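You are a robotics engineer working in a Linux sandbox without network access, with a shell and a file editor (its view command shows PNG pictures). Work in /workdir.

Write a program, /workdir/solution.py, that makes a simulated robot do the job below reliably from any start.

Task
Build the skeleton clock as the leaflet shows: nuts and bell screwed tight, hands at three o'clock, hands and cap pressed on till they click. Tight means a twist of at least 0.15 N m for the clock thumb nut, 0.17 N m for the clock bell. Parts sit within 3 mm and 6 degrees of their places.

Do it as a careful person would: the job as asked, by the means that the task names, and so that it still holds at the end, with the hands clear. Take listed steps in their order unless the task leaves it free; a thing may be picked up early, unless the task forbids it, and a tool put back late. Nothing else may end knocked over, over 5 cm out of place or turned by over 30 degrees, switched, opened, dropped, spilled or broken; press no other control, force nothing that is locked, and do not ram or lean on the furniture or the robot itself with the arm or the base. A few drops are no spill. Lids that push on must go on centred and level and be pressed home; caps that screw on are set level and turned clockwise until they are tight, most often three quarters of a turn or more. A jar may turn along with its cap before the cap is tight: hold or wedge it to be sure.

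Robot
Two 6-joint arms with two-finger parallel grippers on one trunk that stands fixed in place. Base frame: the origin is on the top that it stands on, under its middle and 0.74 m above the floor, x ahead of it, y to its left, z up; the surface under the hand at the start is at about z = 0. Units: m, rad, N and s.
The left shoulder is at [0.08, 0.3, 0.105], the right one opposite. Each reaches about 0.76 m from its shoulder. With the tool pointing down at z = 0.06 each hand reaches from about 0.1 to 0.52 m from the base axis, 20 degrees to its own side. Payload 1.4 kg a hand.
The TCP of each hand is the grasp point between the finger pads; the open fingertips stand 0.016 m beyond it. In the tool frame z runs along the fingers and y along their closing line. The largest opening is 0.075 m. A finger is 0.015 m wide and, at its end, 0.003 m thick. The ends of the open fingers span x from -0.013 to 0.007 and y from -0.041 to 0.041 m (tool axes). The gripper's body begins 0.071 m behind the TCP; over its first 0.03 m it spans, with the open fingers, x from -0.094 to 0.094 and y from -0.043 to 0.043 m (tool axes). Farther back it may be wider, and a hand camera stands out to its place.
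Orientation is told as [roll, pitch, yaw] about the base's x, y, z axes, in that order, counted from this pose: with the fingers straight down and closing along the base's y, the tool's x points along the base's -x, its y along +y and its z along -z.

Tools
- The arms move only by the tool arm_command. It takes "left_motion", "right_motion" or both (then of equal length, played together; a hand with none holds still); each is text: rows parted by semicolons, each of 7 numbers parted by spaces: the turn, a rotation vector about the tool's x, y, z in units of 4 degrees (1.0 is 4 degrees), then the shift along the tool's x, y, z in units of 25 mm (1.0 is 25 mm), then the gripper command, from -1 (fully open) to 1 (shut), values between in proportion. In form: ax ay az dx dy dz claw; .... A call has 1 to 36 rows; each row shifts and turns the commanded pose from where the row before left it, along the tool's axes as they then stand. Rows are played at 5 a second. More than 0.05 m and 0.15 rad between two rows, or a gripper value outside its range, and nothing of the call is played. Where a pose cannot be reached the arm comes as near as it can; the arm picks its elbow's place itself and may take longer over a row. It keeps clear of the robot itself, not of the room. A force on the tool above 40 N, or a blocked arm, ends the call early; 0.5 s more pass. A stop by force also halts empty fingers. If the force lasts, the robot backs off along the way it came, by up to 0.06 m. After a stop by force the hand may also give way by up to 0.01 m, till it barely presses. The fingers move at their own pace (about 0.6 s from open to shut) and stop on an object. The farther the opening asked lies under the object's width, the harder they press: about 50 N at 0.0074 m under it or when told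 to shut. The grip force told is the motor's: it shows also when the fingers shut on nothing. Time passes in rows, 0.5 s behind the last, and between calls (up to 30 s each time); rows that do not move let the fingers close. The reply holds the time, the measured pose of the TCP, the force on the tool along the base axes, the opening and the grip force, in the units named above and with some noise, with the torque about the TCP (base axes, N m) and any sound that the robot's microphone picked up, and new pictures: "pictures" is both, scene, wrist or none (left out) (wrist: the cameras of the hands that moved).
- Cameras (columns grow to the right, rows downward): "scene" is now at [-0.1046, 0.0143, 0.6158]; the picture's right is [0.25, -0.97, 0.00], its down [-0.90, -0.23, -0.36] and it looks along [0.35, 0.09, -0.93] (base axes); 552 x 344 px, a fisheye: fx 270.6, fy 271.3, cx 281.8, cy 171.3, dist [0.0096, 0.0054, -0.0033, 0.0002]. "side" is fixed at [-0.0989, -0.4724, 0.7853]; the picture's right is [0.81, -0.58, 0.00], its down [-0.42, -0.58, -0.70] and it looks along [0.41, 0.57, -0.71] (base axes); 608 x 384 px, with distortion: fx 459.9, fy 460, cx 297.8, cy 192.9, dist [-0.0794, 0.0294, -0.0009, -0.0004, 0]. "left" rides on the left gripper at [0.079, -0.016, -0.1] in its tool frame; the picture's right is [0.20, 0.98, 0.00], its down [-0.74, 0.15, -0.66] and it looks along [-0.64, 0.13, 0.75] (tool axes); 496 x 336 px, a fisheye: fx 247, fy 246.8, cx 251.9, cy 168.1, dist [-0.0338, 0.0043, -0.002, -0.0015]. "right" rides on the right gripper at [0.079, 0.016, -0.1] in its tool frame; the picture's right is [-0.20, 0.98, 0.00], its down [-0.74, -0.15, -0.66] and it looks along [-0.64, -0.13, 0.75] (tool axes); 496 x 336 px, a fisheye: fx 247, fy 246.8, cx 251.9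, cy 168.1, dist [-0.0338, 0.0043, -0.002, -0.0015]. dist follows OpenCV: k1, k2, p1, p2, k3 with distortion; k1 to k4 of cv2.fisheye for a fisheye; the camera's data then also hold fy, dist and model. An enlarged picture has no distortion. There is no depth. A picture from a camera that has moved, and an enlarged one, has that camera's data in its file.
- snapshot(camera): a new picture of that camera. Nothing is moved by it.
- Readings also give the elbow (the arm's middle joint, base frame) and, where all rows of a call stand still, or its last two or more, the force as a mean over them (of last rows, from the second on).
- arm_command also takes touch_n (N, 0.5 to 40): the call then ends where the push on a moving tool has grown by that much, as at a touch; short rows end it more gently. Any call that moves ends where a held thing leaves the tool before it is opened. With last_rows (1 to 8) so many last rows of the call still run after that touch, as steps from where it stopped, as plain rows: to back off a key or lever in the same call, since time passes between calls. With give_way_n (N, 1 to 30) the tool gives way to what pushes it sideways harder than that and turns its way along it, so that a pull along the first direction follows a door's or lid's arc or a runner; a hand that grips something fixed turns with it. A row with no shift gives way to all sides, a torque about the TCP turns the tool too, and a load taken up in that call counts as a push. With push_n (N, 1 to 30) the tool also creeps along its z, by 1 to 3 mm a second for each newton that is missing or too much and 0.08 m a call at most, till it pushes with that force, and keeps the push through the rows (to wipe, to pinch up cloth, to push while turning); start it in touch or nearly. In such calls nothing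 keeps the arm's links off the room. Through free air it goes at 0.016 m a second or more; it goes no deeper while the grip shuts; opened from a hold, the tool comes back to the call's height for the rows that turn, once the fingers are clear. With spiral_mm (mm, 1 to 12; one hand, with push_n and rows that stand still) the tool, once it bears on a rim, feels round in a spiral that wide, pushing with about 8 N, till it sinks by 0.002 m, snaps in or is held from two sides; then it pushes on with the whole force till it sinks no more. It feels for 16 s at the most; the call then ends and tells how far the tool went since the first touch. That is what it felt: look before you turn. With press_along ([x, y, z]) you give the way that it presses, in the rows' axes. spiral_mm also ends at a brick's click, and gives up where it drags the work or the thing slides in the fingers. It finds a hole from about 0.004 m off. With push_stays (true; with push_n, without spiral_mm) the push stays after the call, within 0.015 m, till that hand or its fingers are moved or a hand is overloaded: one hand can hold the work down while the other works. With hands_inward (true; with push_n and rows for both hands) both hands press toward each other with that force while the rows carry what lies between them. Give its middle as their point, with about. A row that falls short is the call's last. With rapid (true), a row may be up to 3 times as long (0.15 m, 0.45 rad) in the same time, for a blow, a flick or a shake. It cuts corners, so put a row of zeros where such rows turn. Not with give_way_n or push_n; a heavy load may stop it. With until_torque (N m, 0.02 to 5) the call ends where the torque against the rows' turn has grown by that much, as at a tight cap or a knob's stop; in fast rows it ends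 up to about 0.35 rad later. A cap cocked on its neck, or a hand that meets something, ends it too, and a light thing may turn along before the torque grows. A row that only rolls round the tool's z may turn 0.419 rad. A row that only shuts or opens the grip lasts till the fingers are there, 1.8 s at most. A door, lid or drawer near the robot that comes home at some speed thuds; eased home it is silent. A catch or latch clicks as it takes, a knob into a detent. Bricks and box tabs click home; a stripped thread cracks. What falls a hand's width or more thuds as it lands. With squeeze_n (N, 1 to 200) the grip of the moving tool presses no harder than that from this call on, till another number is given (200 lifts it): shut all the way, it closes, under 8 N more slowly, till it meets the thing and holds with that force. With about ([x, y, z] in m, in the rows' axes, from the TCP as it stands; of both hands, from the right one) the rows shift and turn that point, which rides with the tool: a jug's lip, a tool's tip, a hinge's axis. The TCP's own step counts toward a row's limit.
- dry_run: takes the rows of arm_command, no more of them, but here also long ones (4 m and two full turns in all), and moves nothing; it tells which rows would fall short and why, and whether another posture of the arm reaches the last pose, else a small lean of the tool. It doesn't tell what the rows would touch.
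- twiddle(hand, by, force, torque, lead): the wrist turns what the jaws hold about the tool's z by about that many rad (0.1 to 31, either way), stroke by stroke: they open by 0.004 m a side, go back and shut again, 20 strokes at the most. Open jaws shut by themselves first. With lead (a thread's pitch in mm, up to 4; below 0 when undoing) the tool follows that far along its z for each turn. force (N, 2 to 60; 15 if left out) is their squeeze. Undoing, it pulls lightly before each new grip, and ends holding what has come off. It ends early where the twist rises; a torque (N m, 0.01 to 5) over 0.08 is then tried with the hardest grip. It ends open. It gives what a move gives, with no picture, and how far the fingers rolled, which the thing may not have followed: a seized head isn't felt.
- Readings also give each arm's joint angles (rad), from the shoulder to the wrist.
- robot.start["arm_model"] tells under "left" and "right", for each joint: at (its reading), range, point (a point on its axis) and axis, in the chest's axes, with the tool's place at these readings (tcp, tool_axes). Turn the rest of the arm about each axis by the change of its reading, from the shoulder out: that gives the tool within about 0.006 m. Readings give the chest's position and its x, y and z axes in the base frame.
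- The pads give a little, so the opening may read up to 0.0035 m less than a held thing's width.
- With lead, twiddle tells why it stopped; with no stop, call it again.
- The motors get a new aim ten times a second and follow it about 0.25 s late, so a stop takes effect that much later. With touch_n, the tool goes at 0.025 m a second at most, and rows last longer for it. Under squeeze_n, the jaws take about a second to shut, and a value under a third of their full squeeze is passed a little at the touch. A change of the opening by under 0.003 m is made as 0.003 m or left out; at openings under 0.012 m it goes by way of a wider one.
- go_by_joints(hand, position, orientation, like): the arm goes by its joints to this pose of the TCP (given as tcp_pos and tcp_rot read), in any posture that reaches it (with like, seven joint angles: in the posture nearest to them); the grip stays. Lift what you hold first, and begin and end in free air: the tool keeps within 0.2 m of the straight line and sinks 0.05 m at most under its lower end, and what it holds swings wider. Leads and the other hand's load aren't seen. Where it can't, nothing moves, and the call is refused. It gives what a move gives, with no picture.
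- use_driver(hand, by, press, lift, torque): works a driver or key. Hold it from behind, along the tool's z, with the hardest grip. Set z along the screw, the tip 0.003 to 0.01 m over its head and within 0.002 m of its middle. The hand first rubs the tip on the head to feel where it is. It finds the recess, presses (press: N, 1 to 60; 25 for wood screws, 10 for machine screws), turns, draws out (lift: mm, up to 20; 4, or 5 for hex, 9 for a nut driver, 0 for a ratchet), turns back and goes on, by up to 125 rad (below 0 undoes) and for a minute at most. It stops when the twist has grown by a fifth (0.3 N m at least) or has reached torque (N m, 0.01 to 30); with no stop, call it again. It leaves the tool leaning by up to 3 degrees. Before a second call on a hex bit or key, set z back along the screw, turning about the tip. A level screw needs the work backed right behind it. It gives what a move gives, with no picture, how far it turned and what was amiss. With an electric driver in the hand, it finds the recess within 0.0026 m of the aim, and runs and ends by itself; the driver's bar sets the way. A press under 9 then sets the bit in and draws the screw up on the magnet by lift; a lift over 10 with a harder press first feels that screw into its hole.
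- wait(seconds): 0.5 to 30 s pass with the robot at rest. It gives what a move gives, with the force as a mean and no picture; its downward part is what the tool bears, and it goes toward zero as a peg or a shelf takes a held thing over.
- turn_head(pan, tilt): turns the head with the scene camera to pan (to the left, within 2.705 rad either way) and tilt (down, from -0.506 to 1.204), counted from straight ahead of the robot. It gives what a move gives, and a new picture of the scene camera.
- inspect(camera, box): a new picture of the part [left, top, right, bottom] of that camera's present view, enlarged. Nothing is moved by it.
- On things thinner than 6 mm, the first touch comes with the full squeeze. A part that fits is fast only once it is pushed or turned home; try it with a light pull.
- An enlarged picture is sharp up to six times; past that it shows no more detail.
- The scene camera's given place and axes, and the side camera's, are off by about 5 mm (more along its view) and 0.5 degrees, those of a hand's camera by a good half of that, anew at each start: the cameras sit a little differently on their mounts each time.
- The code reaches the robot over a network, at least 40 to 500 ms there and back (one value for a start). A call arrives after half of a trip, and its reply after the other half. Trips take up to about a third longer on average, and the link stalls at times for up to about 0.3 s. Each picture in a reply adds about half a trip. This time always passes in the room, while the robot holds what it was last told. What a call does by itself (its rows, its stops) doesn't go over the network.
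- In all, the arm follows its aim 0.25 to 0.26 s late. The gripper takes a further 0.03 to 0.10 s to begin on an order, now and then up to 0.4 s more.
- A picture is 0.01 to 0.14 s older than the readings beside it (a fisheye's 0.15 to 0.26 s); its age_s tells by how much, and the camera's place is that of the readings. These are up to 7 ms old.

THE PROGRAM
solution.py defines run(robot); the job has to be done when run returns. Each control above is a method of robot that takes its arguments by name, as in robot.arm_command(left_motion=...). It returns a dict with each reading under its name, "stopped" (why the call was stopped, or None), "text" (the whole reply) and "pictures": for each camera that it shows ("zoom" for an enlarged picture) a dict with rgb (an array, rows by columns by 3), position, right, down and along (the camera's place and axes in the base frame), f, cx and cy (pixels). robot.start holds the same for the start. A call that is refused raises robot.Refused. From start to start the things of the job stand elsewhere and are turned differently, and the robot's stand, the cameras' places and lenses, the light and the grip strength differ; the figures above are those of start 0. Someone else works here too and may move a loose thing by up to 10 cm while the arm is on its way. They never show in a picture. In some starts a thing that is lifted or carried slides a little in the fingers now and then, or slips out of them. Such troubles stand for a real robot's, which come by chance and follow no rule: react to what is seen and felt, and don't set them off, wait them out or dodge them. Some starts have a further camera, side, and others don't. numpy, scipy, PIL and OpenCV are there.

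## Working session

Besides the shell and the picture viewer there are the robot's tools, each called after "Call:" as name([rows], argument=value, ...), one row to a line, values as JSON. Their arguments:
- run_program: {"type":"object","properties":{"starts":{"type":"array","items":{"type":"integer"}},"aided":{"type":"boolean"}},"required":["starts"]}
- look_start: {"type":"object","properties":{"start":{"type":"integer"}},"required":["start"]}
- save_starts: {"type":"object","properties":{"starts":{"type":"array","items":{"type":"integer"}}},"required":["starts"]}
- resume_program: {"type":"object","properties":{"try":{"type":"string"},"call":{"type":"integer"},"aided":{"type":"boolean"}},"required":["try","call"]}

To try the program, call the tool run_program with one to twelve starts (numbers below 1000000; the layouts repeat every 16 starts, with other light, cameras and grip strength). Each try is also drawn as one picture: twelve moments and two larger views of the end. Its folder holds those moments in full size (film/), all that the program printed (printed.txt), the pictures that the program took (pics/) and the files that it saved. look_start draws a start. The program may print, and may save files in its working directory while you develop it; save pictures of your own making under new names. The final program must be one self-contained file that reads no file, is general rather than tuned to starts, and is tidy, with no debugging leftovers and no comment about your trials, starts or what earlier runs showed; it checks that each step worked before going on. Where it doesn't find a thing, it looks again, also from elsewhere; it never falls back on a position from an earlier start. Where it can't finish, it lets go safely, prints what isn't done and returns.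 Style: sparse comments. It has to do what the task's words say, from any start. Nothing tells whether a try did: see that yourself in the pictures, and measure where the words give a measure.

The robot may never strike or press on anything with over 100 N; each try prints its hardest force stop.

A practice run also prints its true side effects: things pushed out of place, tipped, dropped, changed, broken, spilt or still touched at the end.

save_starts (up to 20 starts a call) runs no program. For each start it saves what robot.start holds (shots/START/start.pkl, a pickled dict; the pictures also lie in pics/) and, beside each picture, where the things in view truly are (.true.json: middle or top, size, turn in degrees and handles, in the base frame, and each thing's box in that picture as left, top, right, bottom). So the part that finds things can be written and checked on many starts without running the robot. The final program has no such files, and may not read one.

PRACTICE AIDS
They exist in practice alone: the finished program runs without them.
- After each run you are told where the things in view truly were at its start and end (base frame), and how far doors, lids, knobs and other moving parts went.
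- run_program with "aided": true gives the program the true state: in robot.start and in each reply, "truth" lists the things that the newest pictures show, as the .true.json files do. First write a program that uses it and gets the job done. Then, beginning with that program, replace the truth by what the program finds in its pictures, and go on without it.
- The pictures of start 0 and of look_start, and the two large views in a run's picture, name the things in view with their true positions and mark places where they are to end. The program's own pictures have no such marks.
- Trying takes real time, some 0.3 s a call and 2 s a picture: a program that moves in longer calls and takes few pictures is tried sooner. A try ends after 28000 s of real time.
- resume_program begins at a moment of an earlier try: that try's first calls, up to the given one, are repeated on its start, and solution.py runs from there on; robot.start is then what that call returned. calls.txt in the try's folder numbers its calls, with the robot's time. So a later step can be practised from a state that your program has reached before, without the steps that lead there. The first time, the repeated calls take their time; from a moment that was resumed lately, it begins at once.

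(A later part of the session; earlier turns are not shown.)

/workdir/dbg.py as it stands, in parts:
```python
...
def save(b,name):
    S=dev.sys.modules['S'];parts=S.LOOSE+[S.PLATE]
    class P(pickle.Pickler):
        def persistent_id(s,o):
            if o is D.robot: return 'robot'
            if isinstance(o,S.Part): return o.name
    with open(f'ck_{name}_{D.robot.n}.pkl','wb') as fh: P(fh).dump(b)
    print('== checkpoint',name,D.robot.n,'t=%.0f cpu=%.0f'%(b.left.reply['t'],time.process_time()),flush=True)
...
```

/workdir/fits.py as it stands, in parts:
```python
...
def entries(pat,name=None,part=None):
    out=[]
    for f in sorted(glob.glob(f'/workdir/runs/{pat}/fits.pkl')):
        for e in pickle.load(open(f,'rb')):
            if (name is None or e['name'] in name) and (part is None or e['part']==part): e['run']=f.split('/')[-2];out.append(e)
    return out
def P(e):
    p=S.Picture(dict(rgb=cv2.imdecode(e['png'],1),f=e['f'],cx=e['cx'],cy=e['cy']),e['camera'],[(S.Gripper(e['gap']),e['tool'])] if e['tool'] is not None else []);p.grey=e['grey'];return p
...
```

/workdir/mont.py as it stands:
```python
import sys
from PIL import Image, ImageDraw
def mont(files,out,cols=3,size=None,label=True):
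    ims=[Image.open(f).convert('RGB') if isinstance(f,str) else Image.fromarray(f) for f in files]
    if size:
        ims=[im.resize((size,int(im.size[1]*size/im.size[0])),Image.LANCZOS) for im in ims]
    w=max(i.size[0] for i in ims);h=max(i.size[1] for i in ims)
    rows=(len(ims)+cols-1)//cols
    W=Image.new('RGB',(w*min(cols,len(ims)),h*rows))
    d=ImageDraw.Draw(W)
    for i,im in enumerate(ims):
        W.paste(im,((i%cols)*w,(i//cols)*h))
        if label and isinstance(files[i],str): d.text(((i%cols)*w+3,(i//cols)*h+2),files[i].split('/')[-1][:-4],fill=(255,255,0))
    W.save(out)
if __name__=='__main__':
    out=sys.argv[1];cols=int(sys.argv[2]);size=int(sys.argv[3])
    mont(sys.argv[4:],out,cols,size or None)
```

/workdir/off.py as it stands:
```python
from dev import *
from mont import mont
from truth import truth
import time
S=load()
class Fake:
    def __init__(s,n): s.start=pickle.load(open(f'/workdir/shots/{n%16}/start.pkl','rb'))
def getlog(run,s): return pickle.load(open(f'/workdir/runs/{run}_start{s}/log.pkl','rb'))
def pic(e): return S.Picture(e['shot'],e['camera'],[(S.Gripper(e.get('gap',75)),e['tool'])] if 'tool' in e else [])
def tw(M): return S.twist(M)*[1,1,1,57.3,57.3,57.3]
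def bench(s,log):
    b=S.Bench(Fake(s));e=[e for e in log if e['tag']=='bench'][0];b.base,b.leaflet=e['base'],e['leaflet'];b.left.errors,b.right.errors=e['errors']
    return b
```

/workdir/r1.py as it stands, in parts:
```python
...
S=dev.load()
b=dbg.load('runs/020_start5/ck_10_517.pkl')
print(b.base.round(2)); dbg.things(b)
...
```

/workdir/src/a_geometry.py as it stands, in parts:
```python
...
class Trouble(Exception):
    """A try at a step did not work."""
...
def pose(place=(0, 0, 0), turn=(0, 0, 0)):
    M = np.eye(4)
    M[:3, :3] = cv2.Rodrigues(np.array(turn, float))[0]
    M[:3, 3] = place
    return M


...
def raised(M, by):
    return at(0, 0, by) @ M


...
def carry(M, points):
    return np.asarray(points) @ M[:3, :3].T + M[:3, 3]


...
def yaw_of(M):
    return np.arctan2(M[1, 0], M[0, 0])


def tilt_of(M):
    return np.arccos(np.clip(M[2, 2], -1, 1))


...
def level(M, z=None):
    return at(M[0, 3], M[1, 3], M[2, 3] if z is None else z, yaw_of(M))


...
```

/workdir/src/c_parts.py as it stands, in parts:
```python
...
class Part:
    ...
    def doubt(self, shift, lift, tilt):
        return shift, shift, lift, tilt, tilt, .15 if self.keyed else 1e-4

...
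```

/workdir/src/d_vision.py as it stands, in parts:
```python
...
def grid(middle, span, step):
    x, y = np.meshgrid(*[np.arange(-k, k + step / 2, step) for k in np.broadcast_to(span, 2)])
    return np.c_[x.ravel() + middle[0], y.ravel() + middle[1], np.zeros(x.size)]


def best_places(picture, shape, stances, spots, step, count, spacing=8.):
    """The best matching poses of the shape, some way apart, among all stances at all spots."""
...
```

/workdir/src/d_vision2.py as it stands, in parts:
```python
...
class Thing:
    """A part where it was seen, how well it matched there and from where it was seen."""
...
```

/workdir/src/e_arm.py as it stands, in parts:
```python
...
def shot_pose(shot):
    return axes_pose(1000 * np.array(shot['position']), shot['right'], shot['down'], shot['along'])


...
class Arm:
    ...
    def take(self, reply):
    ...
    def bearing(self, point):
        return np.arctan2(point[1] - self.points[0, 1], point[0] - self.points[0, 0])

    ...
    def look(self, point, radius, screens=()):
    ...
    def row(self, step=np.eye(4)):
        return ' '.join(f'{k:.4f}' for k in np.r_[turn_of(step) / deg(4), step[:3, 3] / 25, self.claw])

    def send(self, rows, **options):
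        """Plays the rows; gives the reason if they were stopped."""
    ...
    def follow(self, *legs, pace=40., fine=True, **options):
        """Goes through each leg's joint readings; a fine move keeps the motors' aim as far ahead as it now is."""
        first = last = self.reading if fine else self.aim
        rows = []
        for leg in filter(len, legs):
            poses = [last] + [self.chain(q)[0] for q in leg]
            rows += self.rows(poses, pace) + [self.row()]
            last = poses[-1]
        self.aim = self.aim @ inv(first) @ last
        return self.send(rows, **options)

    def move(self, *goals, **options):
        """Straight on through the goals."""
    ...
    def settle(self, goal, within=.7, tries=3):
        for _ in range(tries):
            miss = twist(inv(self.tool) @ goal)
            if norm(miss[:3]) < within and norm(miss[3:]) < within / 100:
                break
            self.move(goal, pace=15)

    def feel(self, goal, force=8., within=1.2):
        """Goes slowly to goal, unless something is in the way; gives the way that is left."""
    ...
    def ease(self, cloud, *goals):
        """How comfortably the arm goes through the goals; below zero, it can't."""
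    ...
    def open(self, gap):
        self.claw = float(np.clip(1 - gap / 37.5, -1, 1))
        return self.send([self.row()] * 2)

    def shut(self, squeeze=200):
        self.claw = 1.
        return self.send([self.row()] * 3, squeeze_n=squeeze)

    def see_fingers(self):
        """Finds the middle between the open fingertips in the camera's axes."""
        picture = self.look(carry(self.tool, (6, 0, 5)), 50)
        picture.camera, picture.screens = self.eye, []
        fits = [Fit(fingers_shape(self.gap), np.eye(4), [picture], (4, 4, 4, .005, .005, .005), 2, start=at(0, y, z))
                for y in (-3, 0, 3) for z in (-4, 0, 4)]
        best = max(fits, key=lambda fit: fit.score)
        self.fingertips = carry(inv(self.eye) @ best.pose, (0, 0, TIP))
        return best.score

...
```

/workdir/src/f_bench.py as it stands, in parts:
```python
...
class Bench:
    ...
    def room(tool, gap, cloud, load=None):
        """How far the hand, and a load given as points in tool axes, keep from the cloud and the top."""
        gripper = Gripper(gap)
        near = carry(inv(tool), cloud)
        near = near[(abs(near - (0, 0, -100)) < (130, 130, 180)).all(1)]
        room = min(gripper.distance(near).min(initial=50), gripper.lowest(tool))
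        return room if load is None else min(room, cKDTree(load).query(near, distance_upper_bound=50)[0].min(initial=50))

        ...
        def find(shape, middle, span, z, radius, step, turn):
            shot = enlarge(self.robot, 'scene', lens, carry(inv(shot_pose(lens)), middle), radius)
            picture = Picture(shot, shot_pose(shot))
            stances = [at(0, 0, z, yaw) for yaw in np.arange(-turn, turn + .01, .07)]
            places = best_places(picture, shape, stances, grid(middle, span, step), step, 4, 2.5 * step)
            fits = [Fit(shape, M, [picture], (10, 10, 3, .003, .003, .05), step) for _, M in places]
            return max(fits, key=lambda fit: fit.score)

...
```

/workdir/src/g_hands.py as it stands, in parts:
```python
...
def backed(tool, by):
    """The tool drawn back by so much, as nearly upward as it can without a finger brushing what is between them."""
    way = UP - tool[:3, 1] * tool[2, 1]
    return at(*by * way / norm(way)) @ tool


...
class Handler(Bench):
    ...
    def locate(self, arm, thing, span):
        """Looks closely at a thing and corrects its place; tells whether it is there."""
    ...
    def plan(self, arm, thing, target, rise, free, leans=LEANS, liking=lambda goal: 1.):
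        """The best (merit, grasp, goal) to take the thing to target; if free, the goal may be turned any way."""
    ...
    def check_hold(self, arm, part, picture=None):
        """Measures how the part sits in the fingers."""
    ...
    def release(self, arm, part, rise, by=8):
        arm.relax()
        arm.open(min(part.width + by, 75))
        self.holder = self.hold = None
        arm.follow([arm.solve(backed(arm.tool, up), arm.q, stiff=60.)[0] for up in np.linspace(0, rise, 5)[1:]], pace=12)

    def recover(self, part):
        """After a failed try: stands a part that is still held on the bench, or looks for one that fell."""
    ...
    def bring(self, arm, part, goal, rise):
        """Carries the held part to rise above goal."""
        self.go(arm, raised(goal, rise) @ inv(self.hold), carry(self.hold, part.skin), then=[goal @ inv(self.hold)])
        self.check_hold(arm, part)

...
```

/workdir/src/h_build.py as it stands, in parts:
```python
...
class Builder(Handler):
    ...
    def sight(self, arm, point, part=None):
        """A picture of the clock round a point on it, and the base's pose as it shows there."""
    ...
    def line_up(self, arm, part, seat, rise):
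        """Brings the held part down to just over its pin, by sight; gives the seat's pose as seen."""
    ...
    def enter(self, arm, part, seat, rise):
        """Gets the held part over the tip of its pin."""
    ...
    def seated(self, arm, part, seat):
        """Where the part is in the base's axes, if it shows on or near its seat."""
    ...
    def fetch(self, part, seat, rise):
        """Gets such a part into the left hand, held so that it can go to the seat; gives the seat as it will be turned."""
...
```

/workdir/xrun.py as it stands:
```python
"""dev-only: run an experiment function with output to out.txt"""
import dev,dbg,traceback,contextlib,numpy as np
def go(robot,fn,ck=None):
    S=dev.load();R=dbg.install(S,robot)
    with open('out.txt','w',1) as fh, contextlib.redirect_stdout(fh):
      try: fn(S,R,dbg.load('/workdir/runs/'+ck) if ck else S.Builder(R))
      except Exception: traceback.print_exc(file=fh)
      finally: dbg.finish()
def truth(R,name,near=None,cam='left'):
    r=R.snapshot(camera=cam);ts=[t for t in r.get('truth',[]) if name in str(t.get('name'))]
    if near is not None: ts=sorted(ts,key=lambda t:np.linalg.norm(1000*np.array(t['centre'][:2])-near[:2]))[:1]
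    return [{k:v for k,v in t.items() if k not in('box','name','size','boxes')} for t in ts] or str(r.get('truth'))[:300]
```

```bash
cd /workdir
cat > src/i_finish.py <<'E'
class Finisher(Builder):
    def sweep(self, arm, part, axis):
        """The widest range of headings, anticlockwise end first, through which the hand can turn a part on this axis."""
        cloud, best, run = self.cloud(arm), [], []
        for heading in arm.bearing(axis) + np.arange(1.8, -1.85, -.1):
            tool = at(*axis) @ part.grasp(heading, .1)
            run = run + [heading] if arm.ease(cloud, tool, raised(tool, 4)) > 0 and self.room(raised(tool, 2), part.width + 13, cloud) > 0 else []
            best = max(best, run, key=len)
        return best

    def screw(self, arm, thing):
        """Turns a part that rests on its thread, stroke by stroke, till it resists twice running."""
        part, resisted = thing.part, 0
        headings = self.sweep(arm, part, thing.place[:3, 3])
        print('   sweep', len(headings), np.round([headings[0], headings[-1]], 2))  #DBG

        def grasp(heading, up=0.):
            return at(*thing.place[:3, 3] + up * UP) @ part.grasp(heading, .1)

        arm.open(part.width + 13)
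        self.go(arm, grasp(headings[0], part.height - part.grip + 8))
        for _ in range(700 // len(headings)):
            if not self.locate(arm, thing, 3):
                raise Trouble(f'the {part.name} does not show on its thread')
            arm.settle(grasp(headings[0], 1), 1., 2)
            arm.shut(30 if part is NUT else 200)
            start, spin = arm.tool, at(*thing.place[:3, 3])
            path = [spin @ at(0, 0, 0, heading - headings[0]) @ inv(spin) @ start for heading in headings[1:]]
            stopped = arm.move(*path, until_torque=.2)
            turned = -yaw_of(inv(path[len(path) // 2]) @ arm.tool) * -1 + headings[0] - headings[len(path) // 2 + 1]
            st(arm, f'turned {turned:.2f} z {thing.place[2, 3]:.1f}')  #DBG
            resisted = resisted + 1 if stopped and 'torque' in stopped else 0
            arm.open(part.width + 13)
            if resisted > 1 and turned < .5:
                return
            back = [grasp(heading, 3) for heading in headings[::-1] if heading > headings[0] - turned]
            arm.move(*back, grasp(headings[0], 3), fine=False)
        raise Trouble(f'the {part.name} does not get tight')
E
cat > solution.py <<'E'
import sys; sys.path.insert(0,'/workdir')
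import xrun,dbg,numpy as np
def main(S,R,b):
    b.__class__=S.Finisher;A=b.left;R.verbose=True
    def rep(tag,part,turned):
        pic,base=b.sight(A,S.carry(turned,(0,0,8)),part);b.check_hold(A,part,pic)
        print(tag,part.name,S.tw(S.inv(base)@A.tool@b.hold).round(2));S.st(A,tag)
    part=S.BELL;seat=S.at(130,0,20)
    turned=b.fetch(part,seat,24);b.bring(A,part,b.base@turned,34)
    goal=b.line_up(A,part,turned,24);dbg.save(b,'a')
    left=A.feel(S.raised(goal,-10)@S.inv(b.hold),5,1);print('left',left);rep('down',part,turned)
    th=S.Thing(part,S.level(A.tool@b.hold));b.release(A,part,part.height-part.grip+8);dbg.save(b,'b')
    b.screw(A,th);b.release(A,part,40);dbg.save(b,'c')
    pic,base=b.sight(A,S.carry(turned,(0,0,8)));b.locate(A,th,3);z=S.tw(S.inv(base)@th.place);print('bell',z);b.clock.add(part.shape,S.at(130,0,z[2]),edges=True)
    part=S.DIAL;seat=S.at(0,0,41)
    turned=b.fetch(part,seat,41);b.bring(A,part,b.base@turned,55);dbg.save(b,'d')
    goal=b.enter(A,part,turned,41);rep('entered',part,turned)
    A.feel(S.raised(goal,12)@S.inv(b.hold),8,2.5);goal=b.enter(A,part,turned,6);rep('feet',part,turned)
    left=A.feel(S.raised(goal,-2)@S.inv(b.hold),6,1);print('left',left);rep('down',part,turned)
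    b.release(A,part,60);print(b.seated(A,part,turned));b.clock.add(part.shape,seat,edges=True);dbg.save(b,'e')
    part=S.HOUR;seat=S.at(0,0,58,-np.pi/2)
    turned=b.fetch(part,seat,30);b.bring(A,part,b.base@turned,40)
    goal=b.enter(A,part,turned,30);rep('entered',part,turned)
    left=A.feel(S.raised(goal,-2)@S.inv(b.hold),4,1);print('left',left);rep('down',part,turned);dbg.save(b,'f')
def run(robot): xrun.go(robot,main,'020_start5/ck_10_517.pkl')
E
```

```text
(no output)
```

Call:
resume_program(try="020_start5", call=517)

```text
start 5: the program ran to its end; ended at 620 s after 11 calls; force stops 0; side effects: none; picture: runs/026_start5/film.png
truly, at the start (base frame, m): spring barrel middle [0.274, 0.519, 0.008], turned 80.0 degrees; large brass wheel middle [0.174, 0.284, 0.017], turned -20.0 degrees; copper wheel middle [0.122, 0.411, 0.019], turned -8.0 degrees; steel escape wheel middle [0.539, 0.474, 0.021], turned 23.0 degrees; blue anchor middle [0.277, 0.368, 0.031], turned -56.0 degrees; clock pillar middle [0.349, 0.59, 0.022], turned -111.0 degrees; clock pillar middle [0.353, 0.409, 0.032], turned -94.0 degrees; clock pillar middle [0.437, 0.302, 0.032], turned -4.0 degrees; clock pillar middle [0.381, 0.541, 0.022], turned -10.0 degrees; front plate middle [0.38, -0.055, 0.014], turned -90.0 degrees; enamel clock face middle [0.424, -0.231, 0.015], turned -102.0 degrees; clock thumb nut middle [0.094, 0.131, 0.007], turned 161.0 degrees; clock thumb nut middle [0.174, -0.079, 0.007], turned 45.0 degrees; clock thumb nut middle [0.204, -0.139, 0.007], turned -9.0 degrees; clock thumb nut middle [0.144, -0.13, 0.007], turned 125.0 degrees; short hour hand middle [0.206, -0.209, 0.005], turned -109.0 degrees
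truly, at the end (base frame, m): spring barrel middle [0.252, 0.13, 0.033], turned -147.0 degrees; large brass wheel middle [0.295, 0.13, 0.042], turned 38.0 degrees; copper wheel middle [0.323, 0.103, 0.044], turned -145.0 degrees; steel escape wheel middle [0.344, 0.13, 0.046], turned -23.0 degrees; blue anchor middle [0.368, 0.13, 0.046], turned -90.0 degrees; clock pillar middle [0.23, 0.185, 0.047], turned -142.0 degrees; clock pillar middle [0.38, 0.075, 0.047], turned -142.0 degrees; clock pillar middle [0.38, 0.185, 0.047], turned -21.0 degrees; clock pillar middle [0.23, 0.075, 0.047], turned -86.0 degrees; front plate middle [0.305, 0.13, 0.071], turned -90.0 degrees; enamel clock face middle [0.424, -0.231, 0.015], turned -102.0 degrees; clock thumb nut middle [0.094, 0.131, 0.007], turned 161.0 degrees; clock thumb nut middle [0.174, -0.079, 0.007], turned 45.0 degrees; clock thumb nut middle [0.204, -0.139, 0.007], turned -9.0 degrees; clock thumb nut middle [0.144, -0.13, 0.007], turned 125.0 degrees; short hour hand middle [0.206, -0.209, 0.005], turned -109.0 degrees
```

```bash
cd /workdir; d=$(ls -d runs/*_start5 | tail -1); echo $d; grep -v -E '_base|_hold' $d/out.txt | cut -c1-200
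```

```text
runs/026_start5
plan bell [635. 367.  18.] 0.75 tilt 1 merit 0.84 lean 0.55
   0520_locate bell 0.65/378 [1.6 0.4 -8.6 -0.2 -0.2 0.0] tilt0
   0524_locate bell 0.19/369 [2.0 3.1 6.2 -0.4 -0.4 -0.0] tilt0
Traceback (most recent call last):
  File "/workdir/xrun.py", line 6, in go
    try: fn(S,R,dbg.load('/workdir/runs/'+ck) if ck else S.Builder(R))
         ~~^^^^^^^^^^^^^^^^^^^^^^^^^^^^^^^^^^^^^^^^^^^^^^^^^^^^^^^^^^^
  File "solution.py", line 9, in main
    turned=b.fetch(part,seat,24);b.bring(A,part,b.base@turned,34)
  File "S", line 1411, in fetch
  File "S", line 1210, in pick
S.Trouble: the bell is not where it was
```

```bash
cd /workdir; cat fits.py; ls runs/026_start5/*.jpg; python mont.py v/a.png 3 480 runs/026_start5/*.jpg $(ls runs/026_start5/pics/*zoom.png | sed -n 2p)
```

```text
from off import *
import glob
def entries(pat,name=None,part=None):
    out=[]
    for f in sorted(glob.glob(f'/workdir/runs/{pat}/fits.pkl')):
        for e in pickle.load(open(f,'rb')):
            if (name is None or e['name'] in name) and (part is None or e['part']==part): e['run']=f.split('/')[-2];out.append(e)
    return out
def P(e):
    p=S.Picture(dict(rgb=cv2.imdecode(e['png'],1),f=e['f'],cx=e['cx'],cy=e['cy']),e['camera'],[(S.Gripper(e['gap']),e['tool'])] if e['tool'] is not None else []);p.grey=e['grey'];return p
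def crop(e,items=(),k=2,half=250,at=None,gamma=.7):
    p=P(e);im=draw(p,items,k,gamma)
    if at is None: return im
    u=((p.pixels(S.carry(S.inv(p.camera),at))+.5)*k).astype(int).clip(half,496*k-half);return im[u[1]-half:u[1]+half,u[0]-half:u[0]+half]
runs/026_start5/0520_locate.jpg
runs/026_start5/0524_locate.jpg
```

View /workdir/v/a.png

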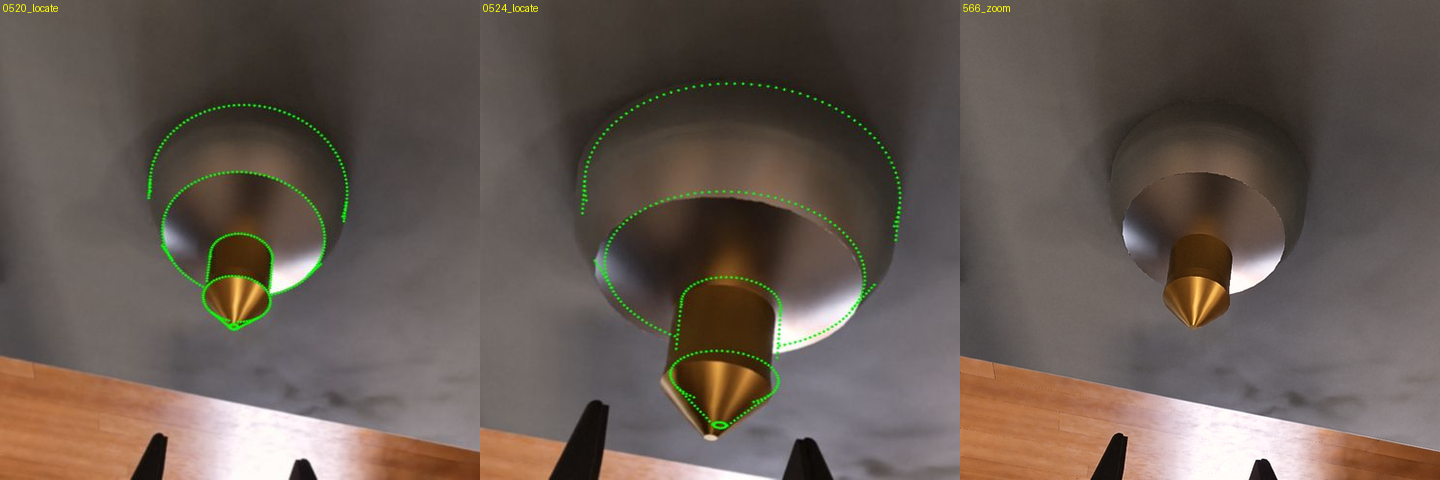

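```bash
cd /workdir; cat > t7.py <<'E'
from fits import *
np.set_printoptions(suppress=True,precision=1)
for e in entries('026_start5'):
    p=P(e);part=S.BELL;print(e['n'],e['guess'][:3,3],'eye',p.camera[:3,3])
    M=e['guess']
    for reach in (2,2,2,1.5,.7):
        f=S.Fit(part.shape,M,[p],part.doubt(4,4,.08),reach);M=f.pose;print('  ',reach,round(f.score,2),M[:3,3],np.degrees(S.tilt_of(M)).round(1))
    M=e['guess']
    for reach in (3,1.5,.7):
        f=S.Fit(part.shape,M,[p],part.doubt(6,6,.01),reach);M=f.pose;print('  b',reach,round(f.score,2),M[:3,3],np.degrees(S.tilt_of(M)).round(1))
E
python t7.py
```

```text
520 [634.5 366.7  -2.2] eye [508.4 349.8 125.7]
   2 0.17 [635.1 366.6  -4.6] 3.3
   2 0.18 [636.6 367.3  -8.1] 6.3
   2 0.26 [636.4 367.4 -10.8] 11.5
   1.5 0.26 [636.3 367.4 -10.8] 11.9
   0.7 0.26 [636.4 367.4 -10.9] 11.7
  b 3 0.21 [637.5 367.4  -7.8] 0.8
  b 1.5 0.21 [637.6 367.4  -8. ] 0.9
  b 0.7 0.21 [637.6 367.4  -8. ] 0.9
524 [636.  367.2 -10.8] eye [513.  350.7  96.4]
   2 0.17 [632.9 367.5  -8.6] 0.8
   2 0.19 [631.1 368.2  -6.9] 1.0
   2 0.18 [631.9 368.8  -7.7] 1.6
   1.5 0.21 [633.2 369.   -8.5] 1.5
   0.7 0.21 [633.2 369.   -8.5] 1.4
  b 3 0.19 [632.4 368.7  -8.4] 0.7
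  b 1.5 0.2 [632.6 368.9  -8.4] 1.0
  b 0.7 0.21 [632.9 369.   -8.4] 1.2
```

```bash
cd /workdir; cat > t7.py <<'E'
from fits import *
import time
np.set_printoptions(suppress=True,precision=1)
for e in entries('026_start5'):
    p=P(e);part=S.BELL;before=e['guess'];print(e['n'],e['guess'][:3,3],'eye',p.camera[:3,3])
    t=time.time()
    stances = [S.at(0, 0, z) @ S.at(*-before[:2, 3]) @ before for z in np.arange(-10,10.1,2.5)]
    for sc,M in S.best_places(p, part.rough, stances, S.grid(before[:2, 3], 14, 1.), 1., 6, 3):
        f=S.Fit(part.shape,M,[p],part.doubt(4,4,.02),1.2);print('   %.2f'%sc,M[:3,3],round(f.score,2),f.pose[:3,3],np.degrees(S.tilt_of(f.pose)).round(1))
    print(time.time()-t)
E
python t7.py
```

```text
520 [634.5 366.7  -2.2] eye [508.4 349.8 125.7]
   0.46 [637.5 367.7 -12.2] 0.74 [635.8 367.3 -11. ] 1.3
   0.43 [634.5 366.7  -9.7] 0.74 [635.7 367.3 -11. ] 1.4
   0.37 [631.5 366.7  -7.2] 0.74 [635.7 367.3 -10.9] 1.4
   0.27 [628.5 365.7  -4.7] 0.74 [635.7 367.3 -10.9] 1.4
   0.24 [625.5 364.7  -2.2] 0.31 [629.9 365.8  -5.9] 0.1
   0.21 [622.5 366.7  -2.2] 0.28 [622.7 366.   -2.3] 1.4
0.19178533554077148
524 [636.  367.2 -10.8] eye [513.  350.7  96.4]
   0.44 [634.  369.2  -0.8] 0.69 [634.9 369.1  -1. ] 0.8
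   0.35 [638.  369.2  -3.3] 0.69 [635.  369.1  -1.1] 0.8
   0.30 [648.  371.2  -8.3] 0.25 [647.5 371.4  -7.9] 1.2
   0.29 [642.  371.2  -5.8] 0.6 [635.3 369.2  -1.3] 0.8
   0.28 [645.  370.2  -5.8] 0.17 [643.5 370.3  -5.6] 0.8
   0.24 [642.  368.2  -5.8] 0.28 [642.  368.8  -5.8] 0.8
0.19080400466918945
```

```bash
cd /workdir; tail -12 runs/026_start5/calls.txt | cut -c1-260; for f in runs/026_start5/pics/*.json; do echo $f; cat $f | tr -d '\n ' | cut -c1-400; echo; done | tail -8
```

```text
517 601.4 s inspect
518 603.7 s arm_command
519 610.0 s arm_command
520 610.1 s inspect
521 611.5 s arm_command
522 612.5 s arm_command
523 613.5 s arm_command
524 613.6 s inspect
525 616.1 s arm_command
526 616.2 s inspect
527 620.3 s arm_command
528 620.4 s inspect
{"position":[0.5025,0.3487,0.0984],"right":[-0.2296,0.9707,-0.0714],"down":[0.3328,0.1473,0.9314],"along":[0.9146,0.1901,-0.3569],"f":928.9,"cx":215.8,"cy":568.0,"age_s":0.232}

runs/026_start5/pics/572_zoom.json
{"position":[0.3809,0.4351,0.1973],"right":[-0.3607,0.9311,-0.053],"down":[0.4128,0.2104,0.8862],"along":[0.8363,0.2978,-0.4603],"f":331.0,"cx":507.8,"cy":438.8,"age_s":0.251}

runs/026_start5/pics/574_zoom.json
{"position":[0.4725,0.2465,0.1977],"right":[-0.8972,0.4397,-0.0397],"down":[0.1393,0.3675,0.9195],"along":[0.4189,0.8196,-0.391],"f":361.4,"cx":497.2,"cy":446.0,"age_s":0.24}
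```

```bash
cd /workdir; cp solution.py sol_x2.py; cat > solution.py <<'E'
import sys; sys.path.insert(0,'/workdir')
import xrun,dbg,numpy as np
def main(S,R,b):
    A=b.left;part=S.BELL;th=b.find(part);m,g,goal=b.plan(A,th,b.base@S.at(130,0,20),36,True)
    A.open(30);P=S.at(635,368,0)@th.place@S.inv(S.at(*th.place[:3,3]))@S.at(0,0,0);P=S.at(635,368,0,S.yaw_of(th.place))
    def see(tag):
        for k in range(2):
            r0=A.reading;p=A.look(S.carry(P,(0,0,20)),45)
            sc,M=S.best_places(p,part.rough,[S.at(0,0,z) for z in np.arange(-15,15.1,2.5)],S.grid(P[:2,3],14,1.),1.,1)[0]
            f=S.Fit(part.shape,M,[p],part.doubt(4,4,.02),1.2)
            print(tag,k,'moved',S.ff(S.tw(S.inv(r0)@A.reading)),'bell',S.ff(f.pose[:3,3]),round(f.score,2),'tilt',S.ff(np.degrees(f.pose[:2,2])),'q',S.ff(A.q,3),'cam z %.1f'%p.camera[2,3],'lag',S.ff((A.aim-A.reading)[:3,3]))
            if k==0: A.take(R.wait(seconds=2))
    b.go(A,S.backed(P@g,40));see('go')
    for h in (24,20,40,70,40,24,30):
        A.move(S.backed(P@g,h),pace=15);see(h)
def run(robot): xrun.go(robot,main,'020_start5/ck_10_517.pkl')
E
```

```text
(no output)
```

Call:
resume_program(try="020_start5", call=517)

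```text
start 5: the program ran to its end; ended at 625 s after 17 calls; force stops 0; side effects: none; picture: runs/027_start5/film.png
truly, at the start (base frame, m): spring barrel middle [0.274, 0.519, 0.008], turned 80.0 degrees; large brass wheel middle [0.174, 0.284, 0.017], turned -20.0 degrees; copper wheel middle [0.122, 0.411, 0.019], turned -8.0 degrees; steel escape wheel middle [0.539, 0.474, 0.021], turned 23.0 degrees; blue anchor middle [0.277, 0.368, 0.031], turned -56.0 degrees; clock pillar middle [0.349, 0.59, 0.022], turned -111.0 degrees; clock pillar middle [0.353, 0.409, 0.032], turned -94.0 degrees; clock pillar middle [0.437, 0.302, 0.032], turned -4.0 degrees; clock pillar middle [0.381, 0.541, 0.022], turned -10.0 degrees; front plate middle [0.38, -0.055, 0.014], turned -90.0 degrees; enamel clock face middle [0.424, -0.231, 0.015], turned -102.0 degrees; clock thumb nut middle [0.094, 0.131, 0.007], turned 161.0 degrees; clock thumb nut middle [0.174, -0.079, 0.007], turned 45.0 degrees; clock thumb nut middle [0.204, -0.139, 0.007], turned -9.0 degrees; clock thumb nut middle [0.144, -0.13, 0.007], turned 125.0 degrees; short hour hand middle [0.206, -0.209, 0.005], turned -109.0 degrees
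truly, at the end (base frame, m): spring barrel middle [0.252, 0.13, 0.033], turned -147.0 degrees; large brass wheel middle [0.295, 0.13, 0.042], turned 38.0 degrees; copper wheel middle [0.323, 0.103, 0.044], turned -145.0 degrees; steel escape wheel middle [0.344, 0.13, 0.046], turned -23.0 degrees; blue anchor middle [0.368, 0.13, 0.046], turned -90.0 degrees; clock pillar middle [0.23, 0.185, 0.047], turned -142.0 degrees; clock pillar middle [0.38, 0.075, 0.047], turned -142.0 degrees; clock pillar middle [0.38, 0.185, 0.047], turned -21.0 degrees; clock pillar middle [0.23, 0.075, 0.047], turned -86.0 degrees; front plate middle [0.305, 0.13, 0.071], turned -90.0 degrees; enamel clock face middle [0.424, -0.231, 0.015], turned -102.0 degrees; clock thumb nut middle [0.094, 0.131, 0.007], turned 161.0 degrees; clock thumb nut middle [0.174, -0.079, 0.007], turned 45.0 degrees; clock thumb nut middle [0.204, -0.139, 0.007], turned -9.0 degrees; clock thumb nut middle [0.144, -0.13, 0.007], turned 125.0 degrees; short hour hand middle [0.206, -0.209, 0.005], turned -109.0 degrees
```

```bash
cd /workdir; d=$(ls -d runs/*_start5 | tail -1); echo $d; grep -v -E '_base|_hold' $d/out.txt | cut -c1-220
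```

```text
runs/027_start5
go 0 moved [0.2 0.2 0.2 0.1 0.1 0.0] bell [636.4 367.2 -7.9] 0.75 tilt [0.8 -0.7] q [-0.136 0.961 0.626 1.052 1.554 -0.071] cam z 127.7 lag [0.7 -3.5 -6.3]
go 1 moved [-0.2 0.1 -0.4 0.1 0.0 -0.0] bell [636.0 367.1 -0.8] 0.74 tilt [0.4 -0.7] q [-0.135 0.977 0.610 1.058 1.555 -0.070] cam z 124.5 lag [-0.4 -3.0 -2.5]
24 0 moved [-0.3 0.1 -0.5 0.1 0.0 0.0] bell [636.2 366.4 -1.2] 0.71 tilt [0.3 -0.7] q [-0.127 0.947 0.736 0.979 1.555 -0.072] cam z 107.5 lag [2.8 -1.0 -2.0]
24 1 moved [-0.0 0.1 -0.4 0.1 0.1 -0.0] bell [634.7 366.5 -1.4] 0.71 tilt [0.5 -0.7] q [-0.127 0.948 0.737 0.978 1.555 -0.072] cam z 107.2 lag [2.8 -0.9 -1.7]
20 0 moved [-0.3 0.1 -0.2 0.1 0.1 0.1] bell [635.6 368.0 -0.9] 0.71 tilt [0.4 -0.7] q [-0.129 0.969 0.712 0.981 1.555 -0.072] cam z 103.2 lag [3.1 -0.7 -0.9]
20 1 moved [-0.2 0.1 -0.2 0.1 0.0 -0.0] bell [635.3 367.9 -1.0] 0.7 tilt [0.4 -0.7] q [-0.129 0.969 0.713 0.980 1.555 -0.072] cam z 103.1 lag [2.9 -0.7 -0.9]
40 0 moved [-0.3 0.1 -0.4 0.0 0.0 -0.0] bell [634.9 368.9 0.6] 0.73 tilt [0.5 -0.7] q [-0.131 0.975 0.642 1.021 1.551 -0.078] cam z 117.3 lag [-0.8 -1.7 3.1]
40 1 moved [-0.3 0.1 -0.4 0.0 0.0 -0.0] bell [635.7 369.1 0.2] 0.72 tilt [0.3 -0.7] q [-0.131 0.974 0.643 1.021 1.551 -0.078] cam z 117.6 lag [-0.7 -1.6 2.8]
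Traceback (most recent call last):
  File "/workdir/xrun.py", line 6, in go
    try: fn(S,R,dbg.load('/workdir/runs/'+ck) if ck else S.Builder(R))
         ~~^^^^^^^^^^^^^^^^^^^^^^^^^^^^^^^^^^^^^^^^^^^^^^^^^^^^^^^^^^^
  File "solution.py", line 15, in main
    A.move(S.backed(P@g,h),pace=15);see(h)
    ~~~~~~^^^^^^^^^^^^^^^^^^^^^^^^^
  File "S", line 756, in move
S.Trouble: a pose is out of reach
```

```bash
cd /workdir
python - <<'E'
import re
p='src/e_arm.py';s=open(p).read()
s=s.replace("""        self.aim = self.aim @ inv(first) @ last
        return self.send(rows, **options)""","""        self.aim = self.aim @ inv(first) @ last
        return self.send(rows + [self.row()] * (1 if pace < 20 else 4), **options)""")
s=s.replace("""        picture = self.look(carry(self.tool, (6, 0, 5)), 50)
""","""        self.take(self.robot.wait(seconds=1))
        self.mount = inv(self.reading) @ shot_pose(self.robot.snapshot(camera=self.side)['pictures'][self.side])
        picture = self.look(carry(self.tool, (6, 0, 5)), 50)
""")
open(p,'w').write(s)
p='src/g_hands.py';s=open(p).read()
s=s.replace("""for z in (-4, 0, 4)]
            for _, M in best_places(picture, part.rough, stances, grid(before[:2, 3], span, 1.5), 1.5, 5, 4):""","""for z in range(-9, 10, 3)]
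            for _, M in best_places(picture, part.rough, stances, grid(before[:2, 3], max(span, 8), 1.5), 1.5, 5, 4):""")
open(p,'w').write(s)
E
cp sol_x2.py solution.py
```

```text
(no output)
```

Call:
resume_program(try="020_start5", call=517)

```text
start 5: the program ran to its end; ended at 794 s after 88 calls; force stops 0; side effects: none; picture: runs/028_start5/film.png
truly, at the start (base frame, m): spring barrel middle [0.274, 0.519, 0.008], turned 80.0 degrees; large brass wheel middle [0.174, 0.284, 0.017], turned -20.0 degrees; copper wheel middle [0.122, 0.411, 0.019], turned -8.0 degrees; steel escape wheel middle [0.539, 0.474, 0.021], turned 23.0 degrees; blue anchor middle [0.277, 0.368, 0.031], turned -56.0 degrees; clock pillar middle [0.349, 0.59, 0.022], turned -111.0 degrees; clock pillar middle [0.353, 0.409, 0.032], turned -94.0 degrees; clock pillar middle [0.437, 0.302, 0.032], turned -4.0 degrees; clock pillar middle [0.381, 0.541, 0.022], turned -10.0 degrees; front plate middle [0.38, -0.055, 0.014], turned -90.0 degrees; enamel clock face middle [0.424, -0.231, 0.015], turned -102.0 degrees; clock thumb nut middle [0.094, 0.131, 0.007], turned 161.0 degrees; clock thumb nut middle [0.174, -0.079, 0.007], turned 45.0 degrees; clock thumb nut middle [0.204, -0.139, 0.007], turned -9.0 degrees; clock thumb nut middle [0.144, -0.13, 0.007], turned 125.0 degrees; short hour hand middle [0.206, -0.209, 0.005], turned -109.0 degrees
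truly, at the end (base frame, m): spring barrel middle [0.252, 0.13, 0.033], turned -147.0 degrees; large brass wheel middle [0.295, 0.13, 0.042], turned 38.0 degrees; copper wheel middle [0.323, 0.103, 0.044], turned -145.0 degrees; steel escape wheel middle [0.344, 0.13, 0.046], turned -23.0 degrees; blue anchor middle [0.368, 0.13, 0.046], turned -90.0 degrees; clock pillar middle [0.23, 0.185, 0.047], turned -142.0 degrees; clock pillar middle [0.38, 0.075, 0.047], turned -142.0 degrees; clock pillar middle [0.38, 0.185, 0.047], turned -21.0 degrees; clock pillar middle [0.23, 0.075, 0.047], turned -86.0 degrees; front plate middle [0.305, 0.13, 0.071], turned -90.0 degrees; enamel clock face middle [0.424, -0.231, 0.015], turned -102.0 degrees; clock thumb nut middle [0.094, 0.131, 0.007], turned 161.0 degrees; clock thumb nut middle [0.174, -0.079, 0.007], turned 45.0 degrees; clock thumb nut middle [0.204, -0.139, 0.007], turned -9.0 degrees; clock thumb nut middle [0.144, -0.13, 0.007], turned 125.0 degrees; short hour hand middle [0.206, -0.209, 0.005], turned -109.0 degrees
```

```bash
cd /workdir; d=$(ls -d runs/*_start5 | tail -1); echo $d; grep -v -E '_base|_hold' $d/out.txt | cut -c1-200
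```

```text
runs/028_start5
plan bell [635. 367.  18.] 0.75 tilt 1 merit 0.84 lean 0.55
   0520_locate bell 0.69/372 [2.2 0.2 1.9 -0.0 -0.4 0.0] tilt1
   0524_locate bell 0.67/370 [-2.0 1.1 -0.1 0.0 0.0 0.0] tilt1
   > 527 arm_command stopped in row 3 (left hand): the force on the tool changed by as much as was asked; the commanded pose now lies on the row's line, as far along as the tool got
   0528_locate bell 0.63/347 [-0.2 0.4 -0.3 0.0 -0.0 0.0] tilt1
   530 shut tip [636.2 367.6 23.3] lag [-0.7 0.5 -0.9] F [5.5 0.5 -0.7] M [0.04 -0.07 -0.03] gap 15.5 
   miss [-3.97  0.02 11.88] [0.09 1.28 0.36]
   miss [ 0.81 -0.98  3.38] [-0.02  0.11 -0.15]
   miss [-0.73 -0.82  3.02] [-0.01  0.25 -0.04]
   miss [ 0.3  -0.5   2.58] [-0.1  -0.09 -0.01]
   miss [0.52 0.11 1.84] [-0.08 -0.15  0.01]
== checkpoint a 543 t=640 cpu=7
   > 544 arm_command stopped in row 8 (left hand): the force on the tool changed by as much as was asked; the commanded pose now lies on the row's line, as far along as the tool got
   > 545 arm_command stopped in row 3 (left hand): the force on the tool changed by as much as was asked; the commanded pose now lies on the row's line, as far along as the tool got
left 13.179883516707557
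down bell [130.43  -0.12  23.13   0.11   0.28 -30.16]
   546 down tip [439.1 122.2 70.4] lag [0.1 0.2 -0.1] F [-1.7 0.1 -0.3] M [-0.03 -0.15 -0.02] gap 15.5 stopped in row 3 (left hand): the force 
== checkpoint b 548 t=649 cpu=9
   sweep 37 [ 1.36 -2.24]
   0551_locate bell 0.80/354 [-0.1 2.1 1.2 0.1 0.3 0.0] tilt0
   555 turned 3.56 z 47.6 tip [438.8 124.0 68.2] lag [1.8 -0.2 -0.1] F [5.1 -5.6 3.7] M [0.00 -0.19 0.13] gap 15.5 
   0558_locate bell 0.73/337 [-0.1 -0.5 0.1 -0.1 -0.1 0.0] tilt0
   562 turned 3.57 z 47.7 tip [438.4 123.8 71.6] lag [-0.5 -0.6 -1.1] F [7.0 -4.7 2.1] M [0.01 -0.10 0.11] gap 15.5 
   0565_locate bell 0.71/336 [-0.1 -0.0 -0.4 0.0 -0.0 0.0] tilt0
   569 turned 3.57 z 47.3 tip [438.1 123.5 70.6] lag [1.4 -0.1 -1.7] F [6.4 -4.2 2.2] M [-0.17 -0.10 0.08] gap 15.5 
   0572_locate bell 0.72/339 [0.3 0.4 -0.5 0.0 0.0 0.0] tilt0
   576 turned 3.57 z 46.8 tip [438.2 123.5 69.2] lag [1.7 0.4 -2.3] F [6.7 -4.4 0.9] M [-0.10 -0.10 0.10] gap 15.5 
   0579_locate bell 0.72/338 [-0.2 0.1 -0.4 -0.0 0.0 0.0] tilt0
   583 turned 3.57 z 46.4 tip [438.7 124.0 70.5] lag [1.9 -0.1 -1.8] F [5.8 -4.0 2.0] M [-0.13 0.00 0.10] gap 15.5 
   0586_locate bell 0.71/336 [-0.2 -0.2 -0.6 -0.0 -0.0 0.0] tilt0
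   > 590 arm_command stopped in row 8 (left hand): the torque grew by the amount asked; the commanded pose is now the measured one
   590 turned 0.83 z 45.8 tip [439.9 124.6 69.9] lag [0.0 0.0 0.0] F [6.1 -3.8 2.6] M [-0.04 0.07 -0.23] gap 15.5 stopped in row 8 (left hand): the torque
   0593_locate bell 0.72/336 [0.1 0.0 -0.2 0.0 -0.0 0.0] tilt0
   > 597 arm_command stopped in row 3 (left hand): the torque grew by the amount asked; the commanded pose is now the measured one
   597 turned 0.16 z 45.6 tip [438.3 124.7 69.9] lag [0.0 -0.0 0.0] F [7.5 -2.2 4.9] M [0.01 -0.10 -0.40] gap 15.5 stopped in row 3 (left hand): the torque
== checkpoint c 600 t=785 cpu=11
   0602_locate bell 0.80/369 [0.2 -1.3 -0.0 0.0 -0.0 0.0] tilt0
bell [130.02   0.35  19.5    0.18   0.36 -29.67]
plan dial [ 429. -239.   19.] 0.84 tilt 0 merit 0.52 lean 0.85
   0605_locate dial 0.86/503 [3.2 0.2 1.3 -0.1 -0.3 -0.1] tilt0
Traceback (most recent call last):
  File "/workdir/xrun.py", line 6, in go
    try: fn(S,R,dbg.load('/workdir/runs/'+ck) if ck else S.Builder(R))
         ~~^^^^^^^^^^^^^^^^^^^^^^^^^^^^^^^^^^^^^^^^^^^^^^^^^^^^^^^^^^^
  File "solution.py", line 16, in main
    turned=b.fetch(part,seat,41);b.bring(A,part,b.base@turned,55);dbg.save(b,'d')
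  File "S", line 1413, in fetch
  File "S", line 1215, in pick
S.Trouble: the dial lies otherwise than it seemed
```

```bash
cd /workdir
cat > solution.py <<'E'
import sys; sys.path.insert(0,'/workdir')
import xrun,dbg,numpy as np
def main(S,R,b):
    b.__class__=S.Finisher;A=b.left;R.verbose=True
    def rep(tag,part,turned):
        pic,base=b.sight(A,S.carry(turned,(0,0,8)),part);b.check_hold(A,part,pic)
        print(tag,part.name,S.tw(S.inv(base)@A.tool@b.hold).round(2));S.st(A,tag)
    def fetch(*a):
        for _ in range(6):
            try: b.recover(a[0]);return b.fetch(*a)
            except S.Trouble as t: print('again',t)
    b.clock.add(S.BELL.shape,S.at(130,0,20),edges=True)
    part=S.DIAL;seat=S.at(0,0,41)
    turned=fetch(part,seat,41);b.bring(A,part,b.base@turned,55);dbg.save(b,'d')
    goal=b.enter(A,part,turned,41);rep('entered',part,turned)
    A.feel(S.raised(goal,12)@S.inv(b.hold),8,2.5);goal=b.enter(A,part,turned,6);rep('feet',part,turned)
    left=A.feel(S.raised(goal,-2)@S.inv(b.hold),6,1);print('left',left);rep('down',part,turned)
    b.release(A,part,60);print(b.seated(A,part,turned));b.clock.add(part.shape,seat,edges=True);dbg.save(b,'e')
    part=S.HOUR;seat=S.at(0,0,58,-np.pi/2)
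    turned=fetch(part,seat,30);b.bring(A,part,b.base@turned,40)
    goal=b.enter(A,part,turned,30);rep('entered',part,turned)
    left=A.feel(S.raised(goal,-2)@S.inv(b.hold),4,1);print('left',left);rep('down',part,turned);dbg.save(b,'f')
def run(robot): xrun.go(robot,main,'028_start5/ck_c_600.pkl')
E
```

```text
(no output)
```

Call:
resume_program(try="028_start5", call=600)

```text
start 5: the program ran to its end; ended at 851 s after 56 calls; force stops 0; side effects: none; picture: runs/029_start5/film.png
truly, at the start (base frame, m): spring barrel middle [0.274, 0.519, 0.008], turned 80.0 degrees; large brass wheel middle [0.174, 0.284, 0.017], turned -20.0 degrees; copper wheel middle [0.122, 0.411, 0.019], turned -8.0 degrees; steel escape wheel middle [0.539, 0.474, 0.021], turned 23.0 degrees; blue anchor middle [0.277, 0.368, 0.031], turned -56.0 degrees; clock pillar middle [0.349, 0.59, 0.022], turned -111.0 degrees; clock pillar middle [0.353, 0.409, 0.032], turned -94.0 degrees; clock pillar middle [0.437, 0.302, 0.032], turned -4.0 degrees; clock pillar middle [0.381, 0.541, 0.022], turned -10.0 degrees; front plate middle [0.38, -0.055, 0.014], turned -90.0 degrees; enamel clock face middle [0.424, -0.231, 0.015], turned -102.0 degrees; clock thumb nut middle [0.094, 0.131, 0.007], turned 161.0 degrees; clock thumb nut middle [0.174, -0.079, 0.007], turned 45.0 degrees; clock thumb nut middle [0.204, -0.139, 0.007], turned -9.0 degrees; clock thumb nut middle [0.144, -0.13, 0.007], turned 125.0 degrees; short hour hand middle [0.206, -0.209, 0.005], turned -109.0 degrees
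truly, at the end (base frame, m): spring barrel middle [0.252, 0.13, 0.033], turned -147.0 degrees; large brass wheel middle [0.295, 0.13, 0.042], turned 38.0 degrees; copper wheel middle [0.323, 0.103, 0.044], turned -145.0 degrees; steel escape wheel middle [0.344, 0.13, 0.046], turned -23.0 degrees; blue anchor middle [0.368, 0.13, 0.046], turned -90.0 degrees; clock pillar middle [0.23, 0.185, 0.047], turned -142.0 degrees; clock pillar middle [0.38, 0.075, 0.047], turned -142.0 degrees; clock pillar middle [0.38, 0.185, 0.047], turned -21.0 degrees; clock pillar middle [0.23, 0.075, 0.047], turned -86.0 degrees; front plate middle [0.305, 0.13, 0.071], turned -90.0 degrees; enamel clock face middle [0.296, 0.13, 0.075], turned -42.0 degrees; clock thumb nut middle [0.094, 0.131, 0.007], turned 161.0 degrees; clock thumb nut middle [0.174, -0.079, 0.007], turned 45.0 degrees; clock thumb nut middle [0.204, -0.139, 0.007], turned -9.0 degrees; clock thumb nut middle [0.144, -0.13, 0.007], turned 125.0 degrees; short hour hand middle [0.206, -0.209, 0.005], turned -109.0 degrees
```

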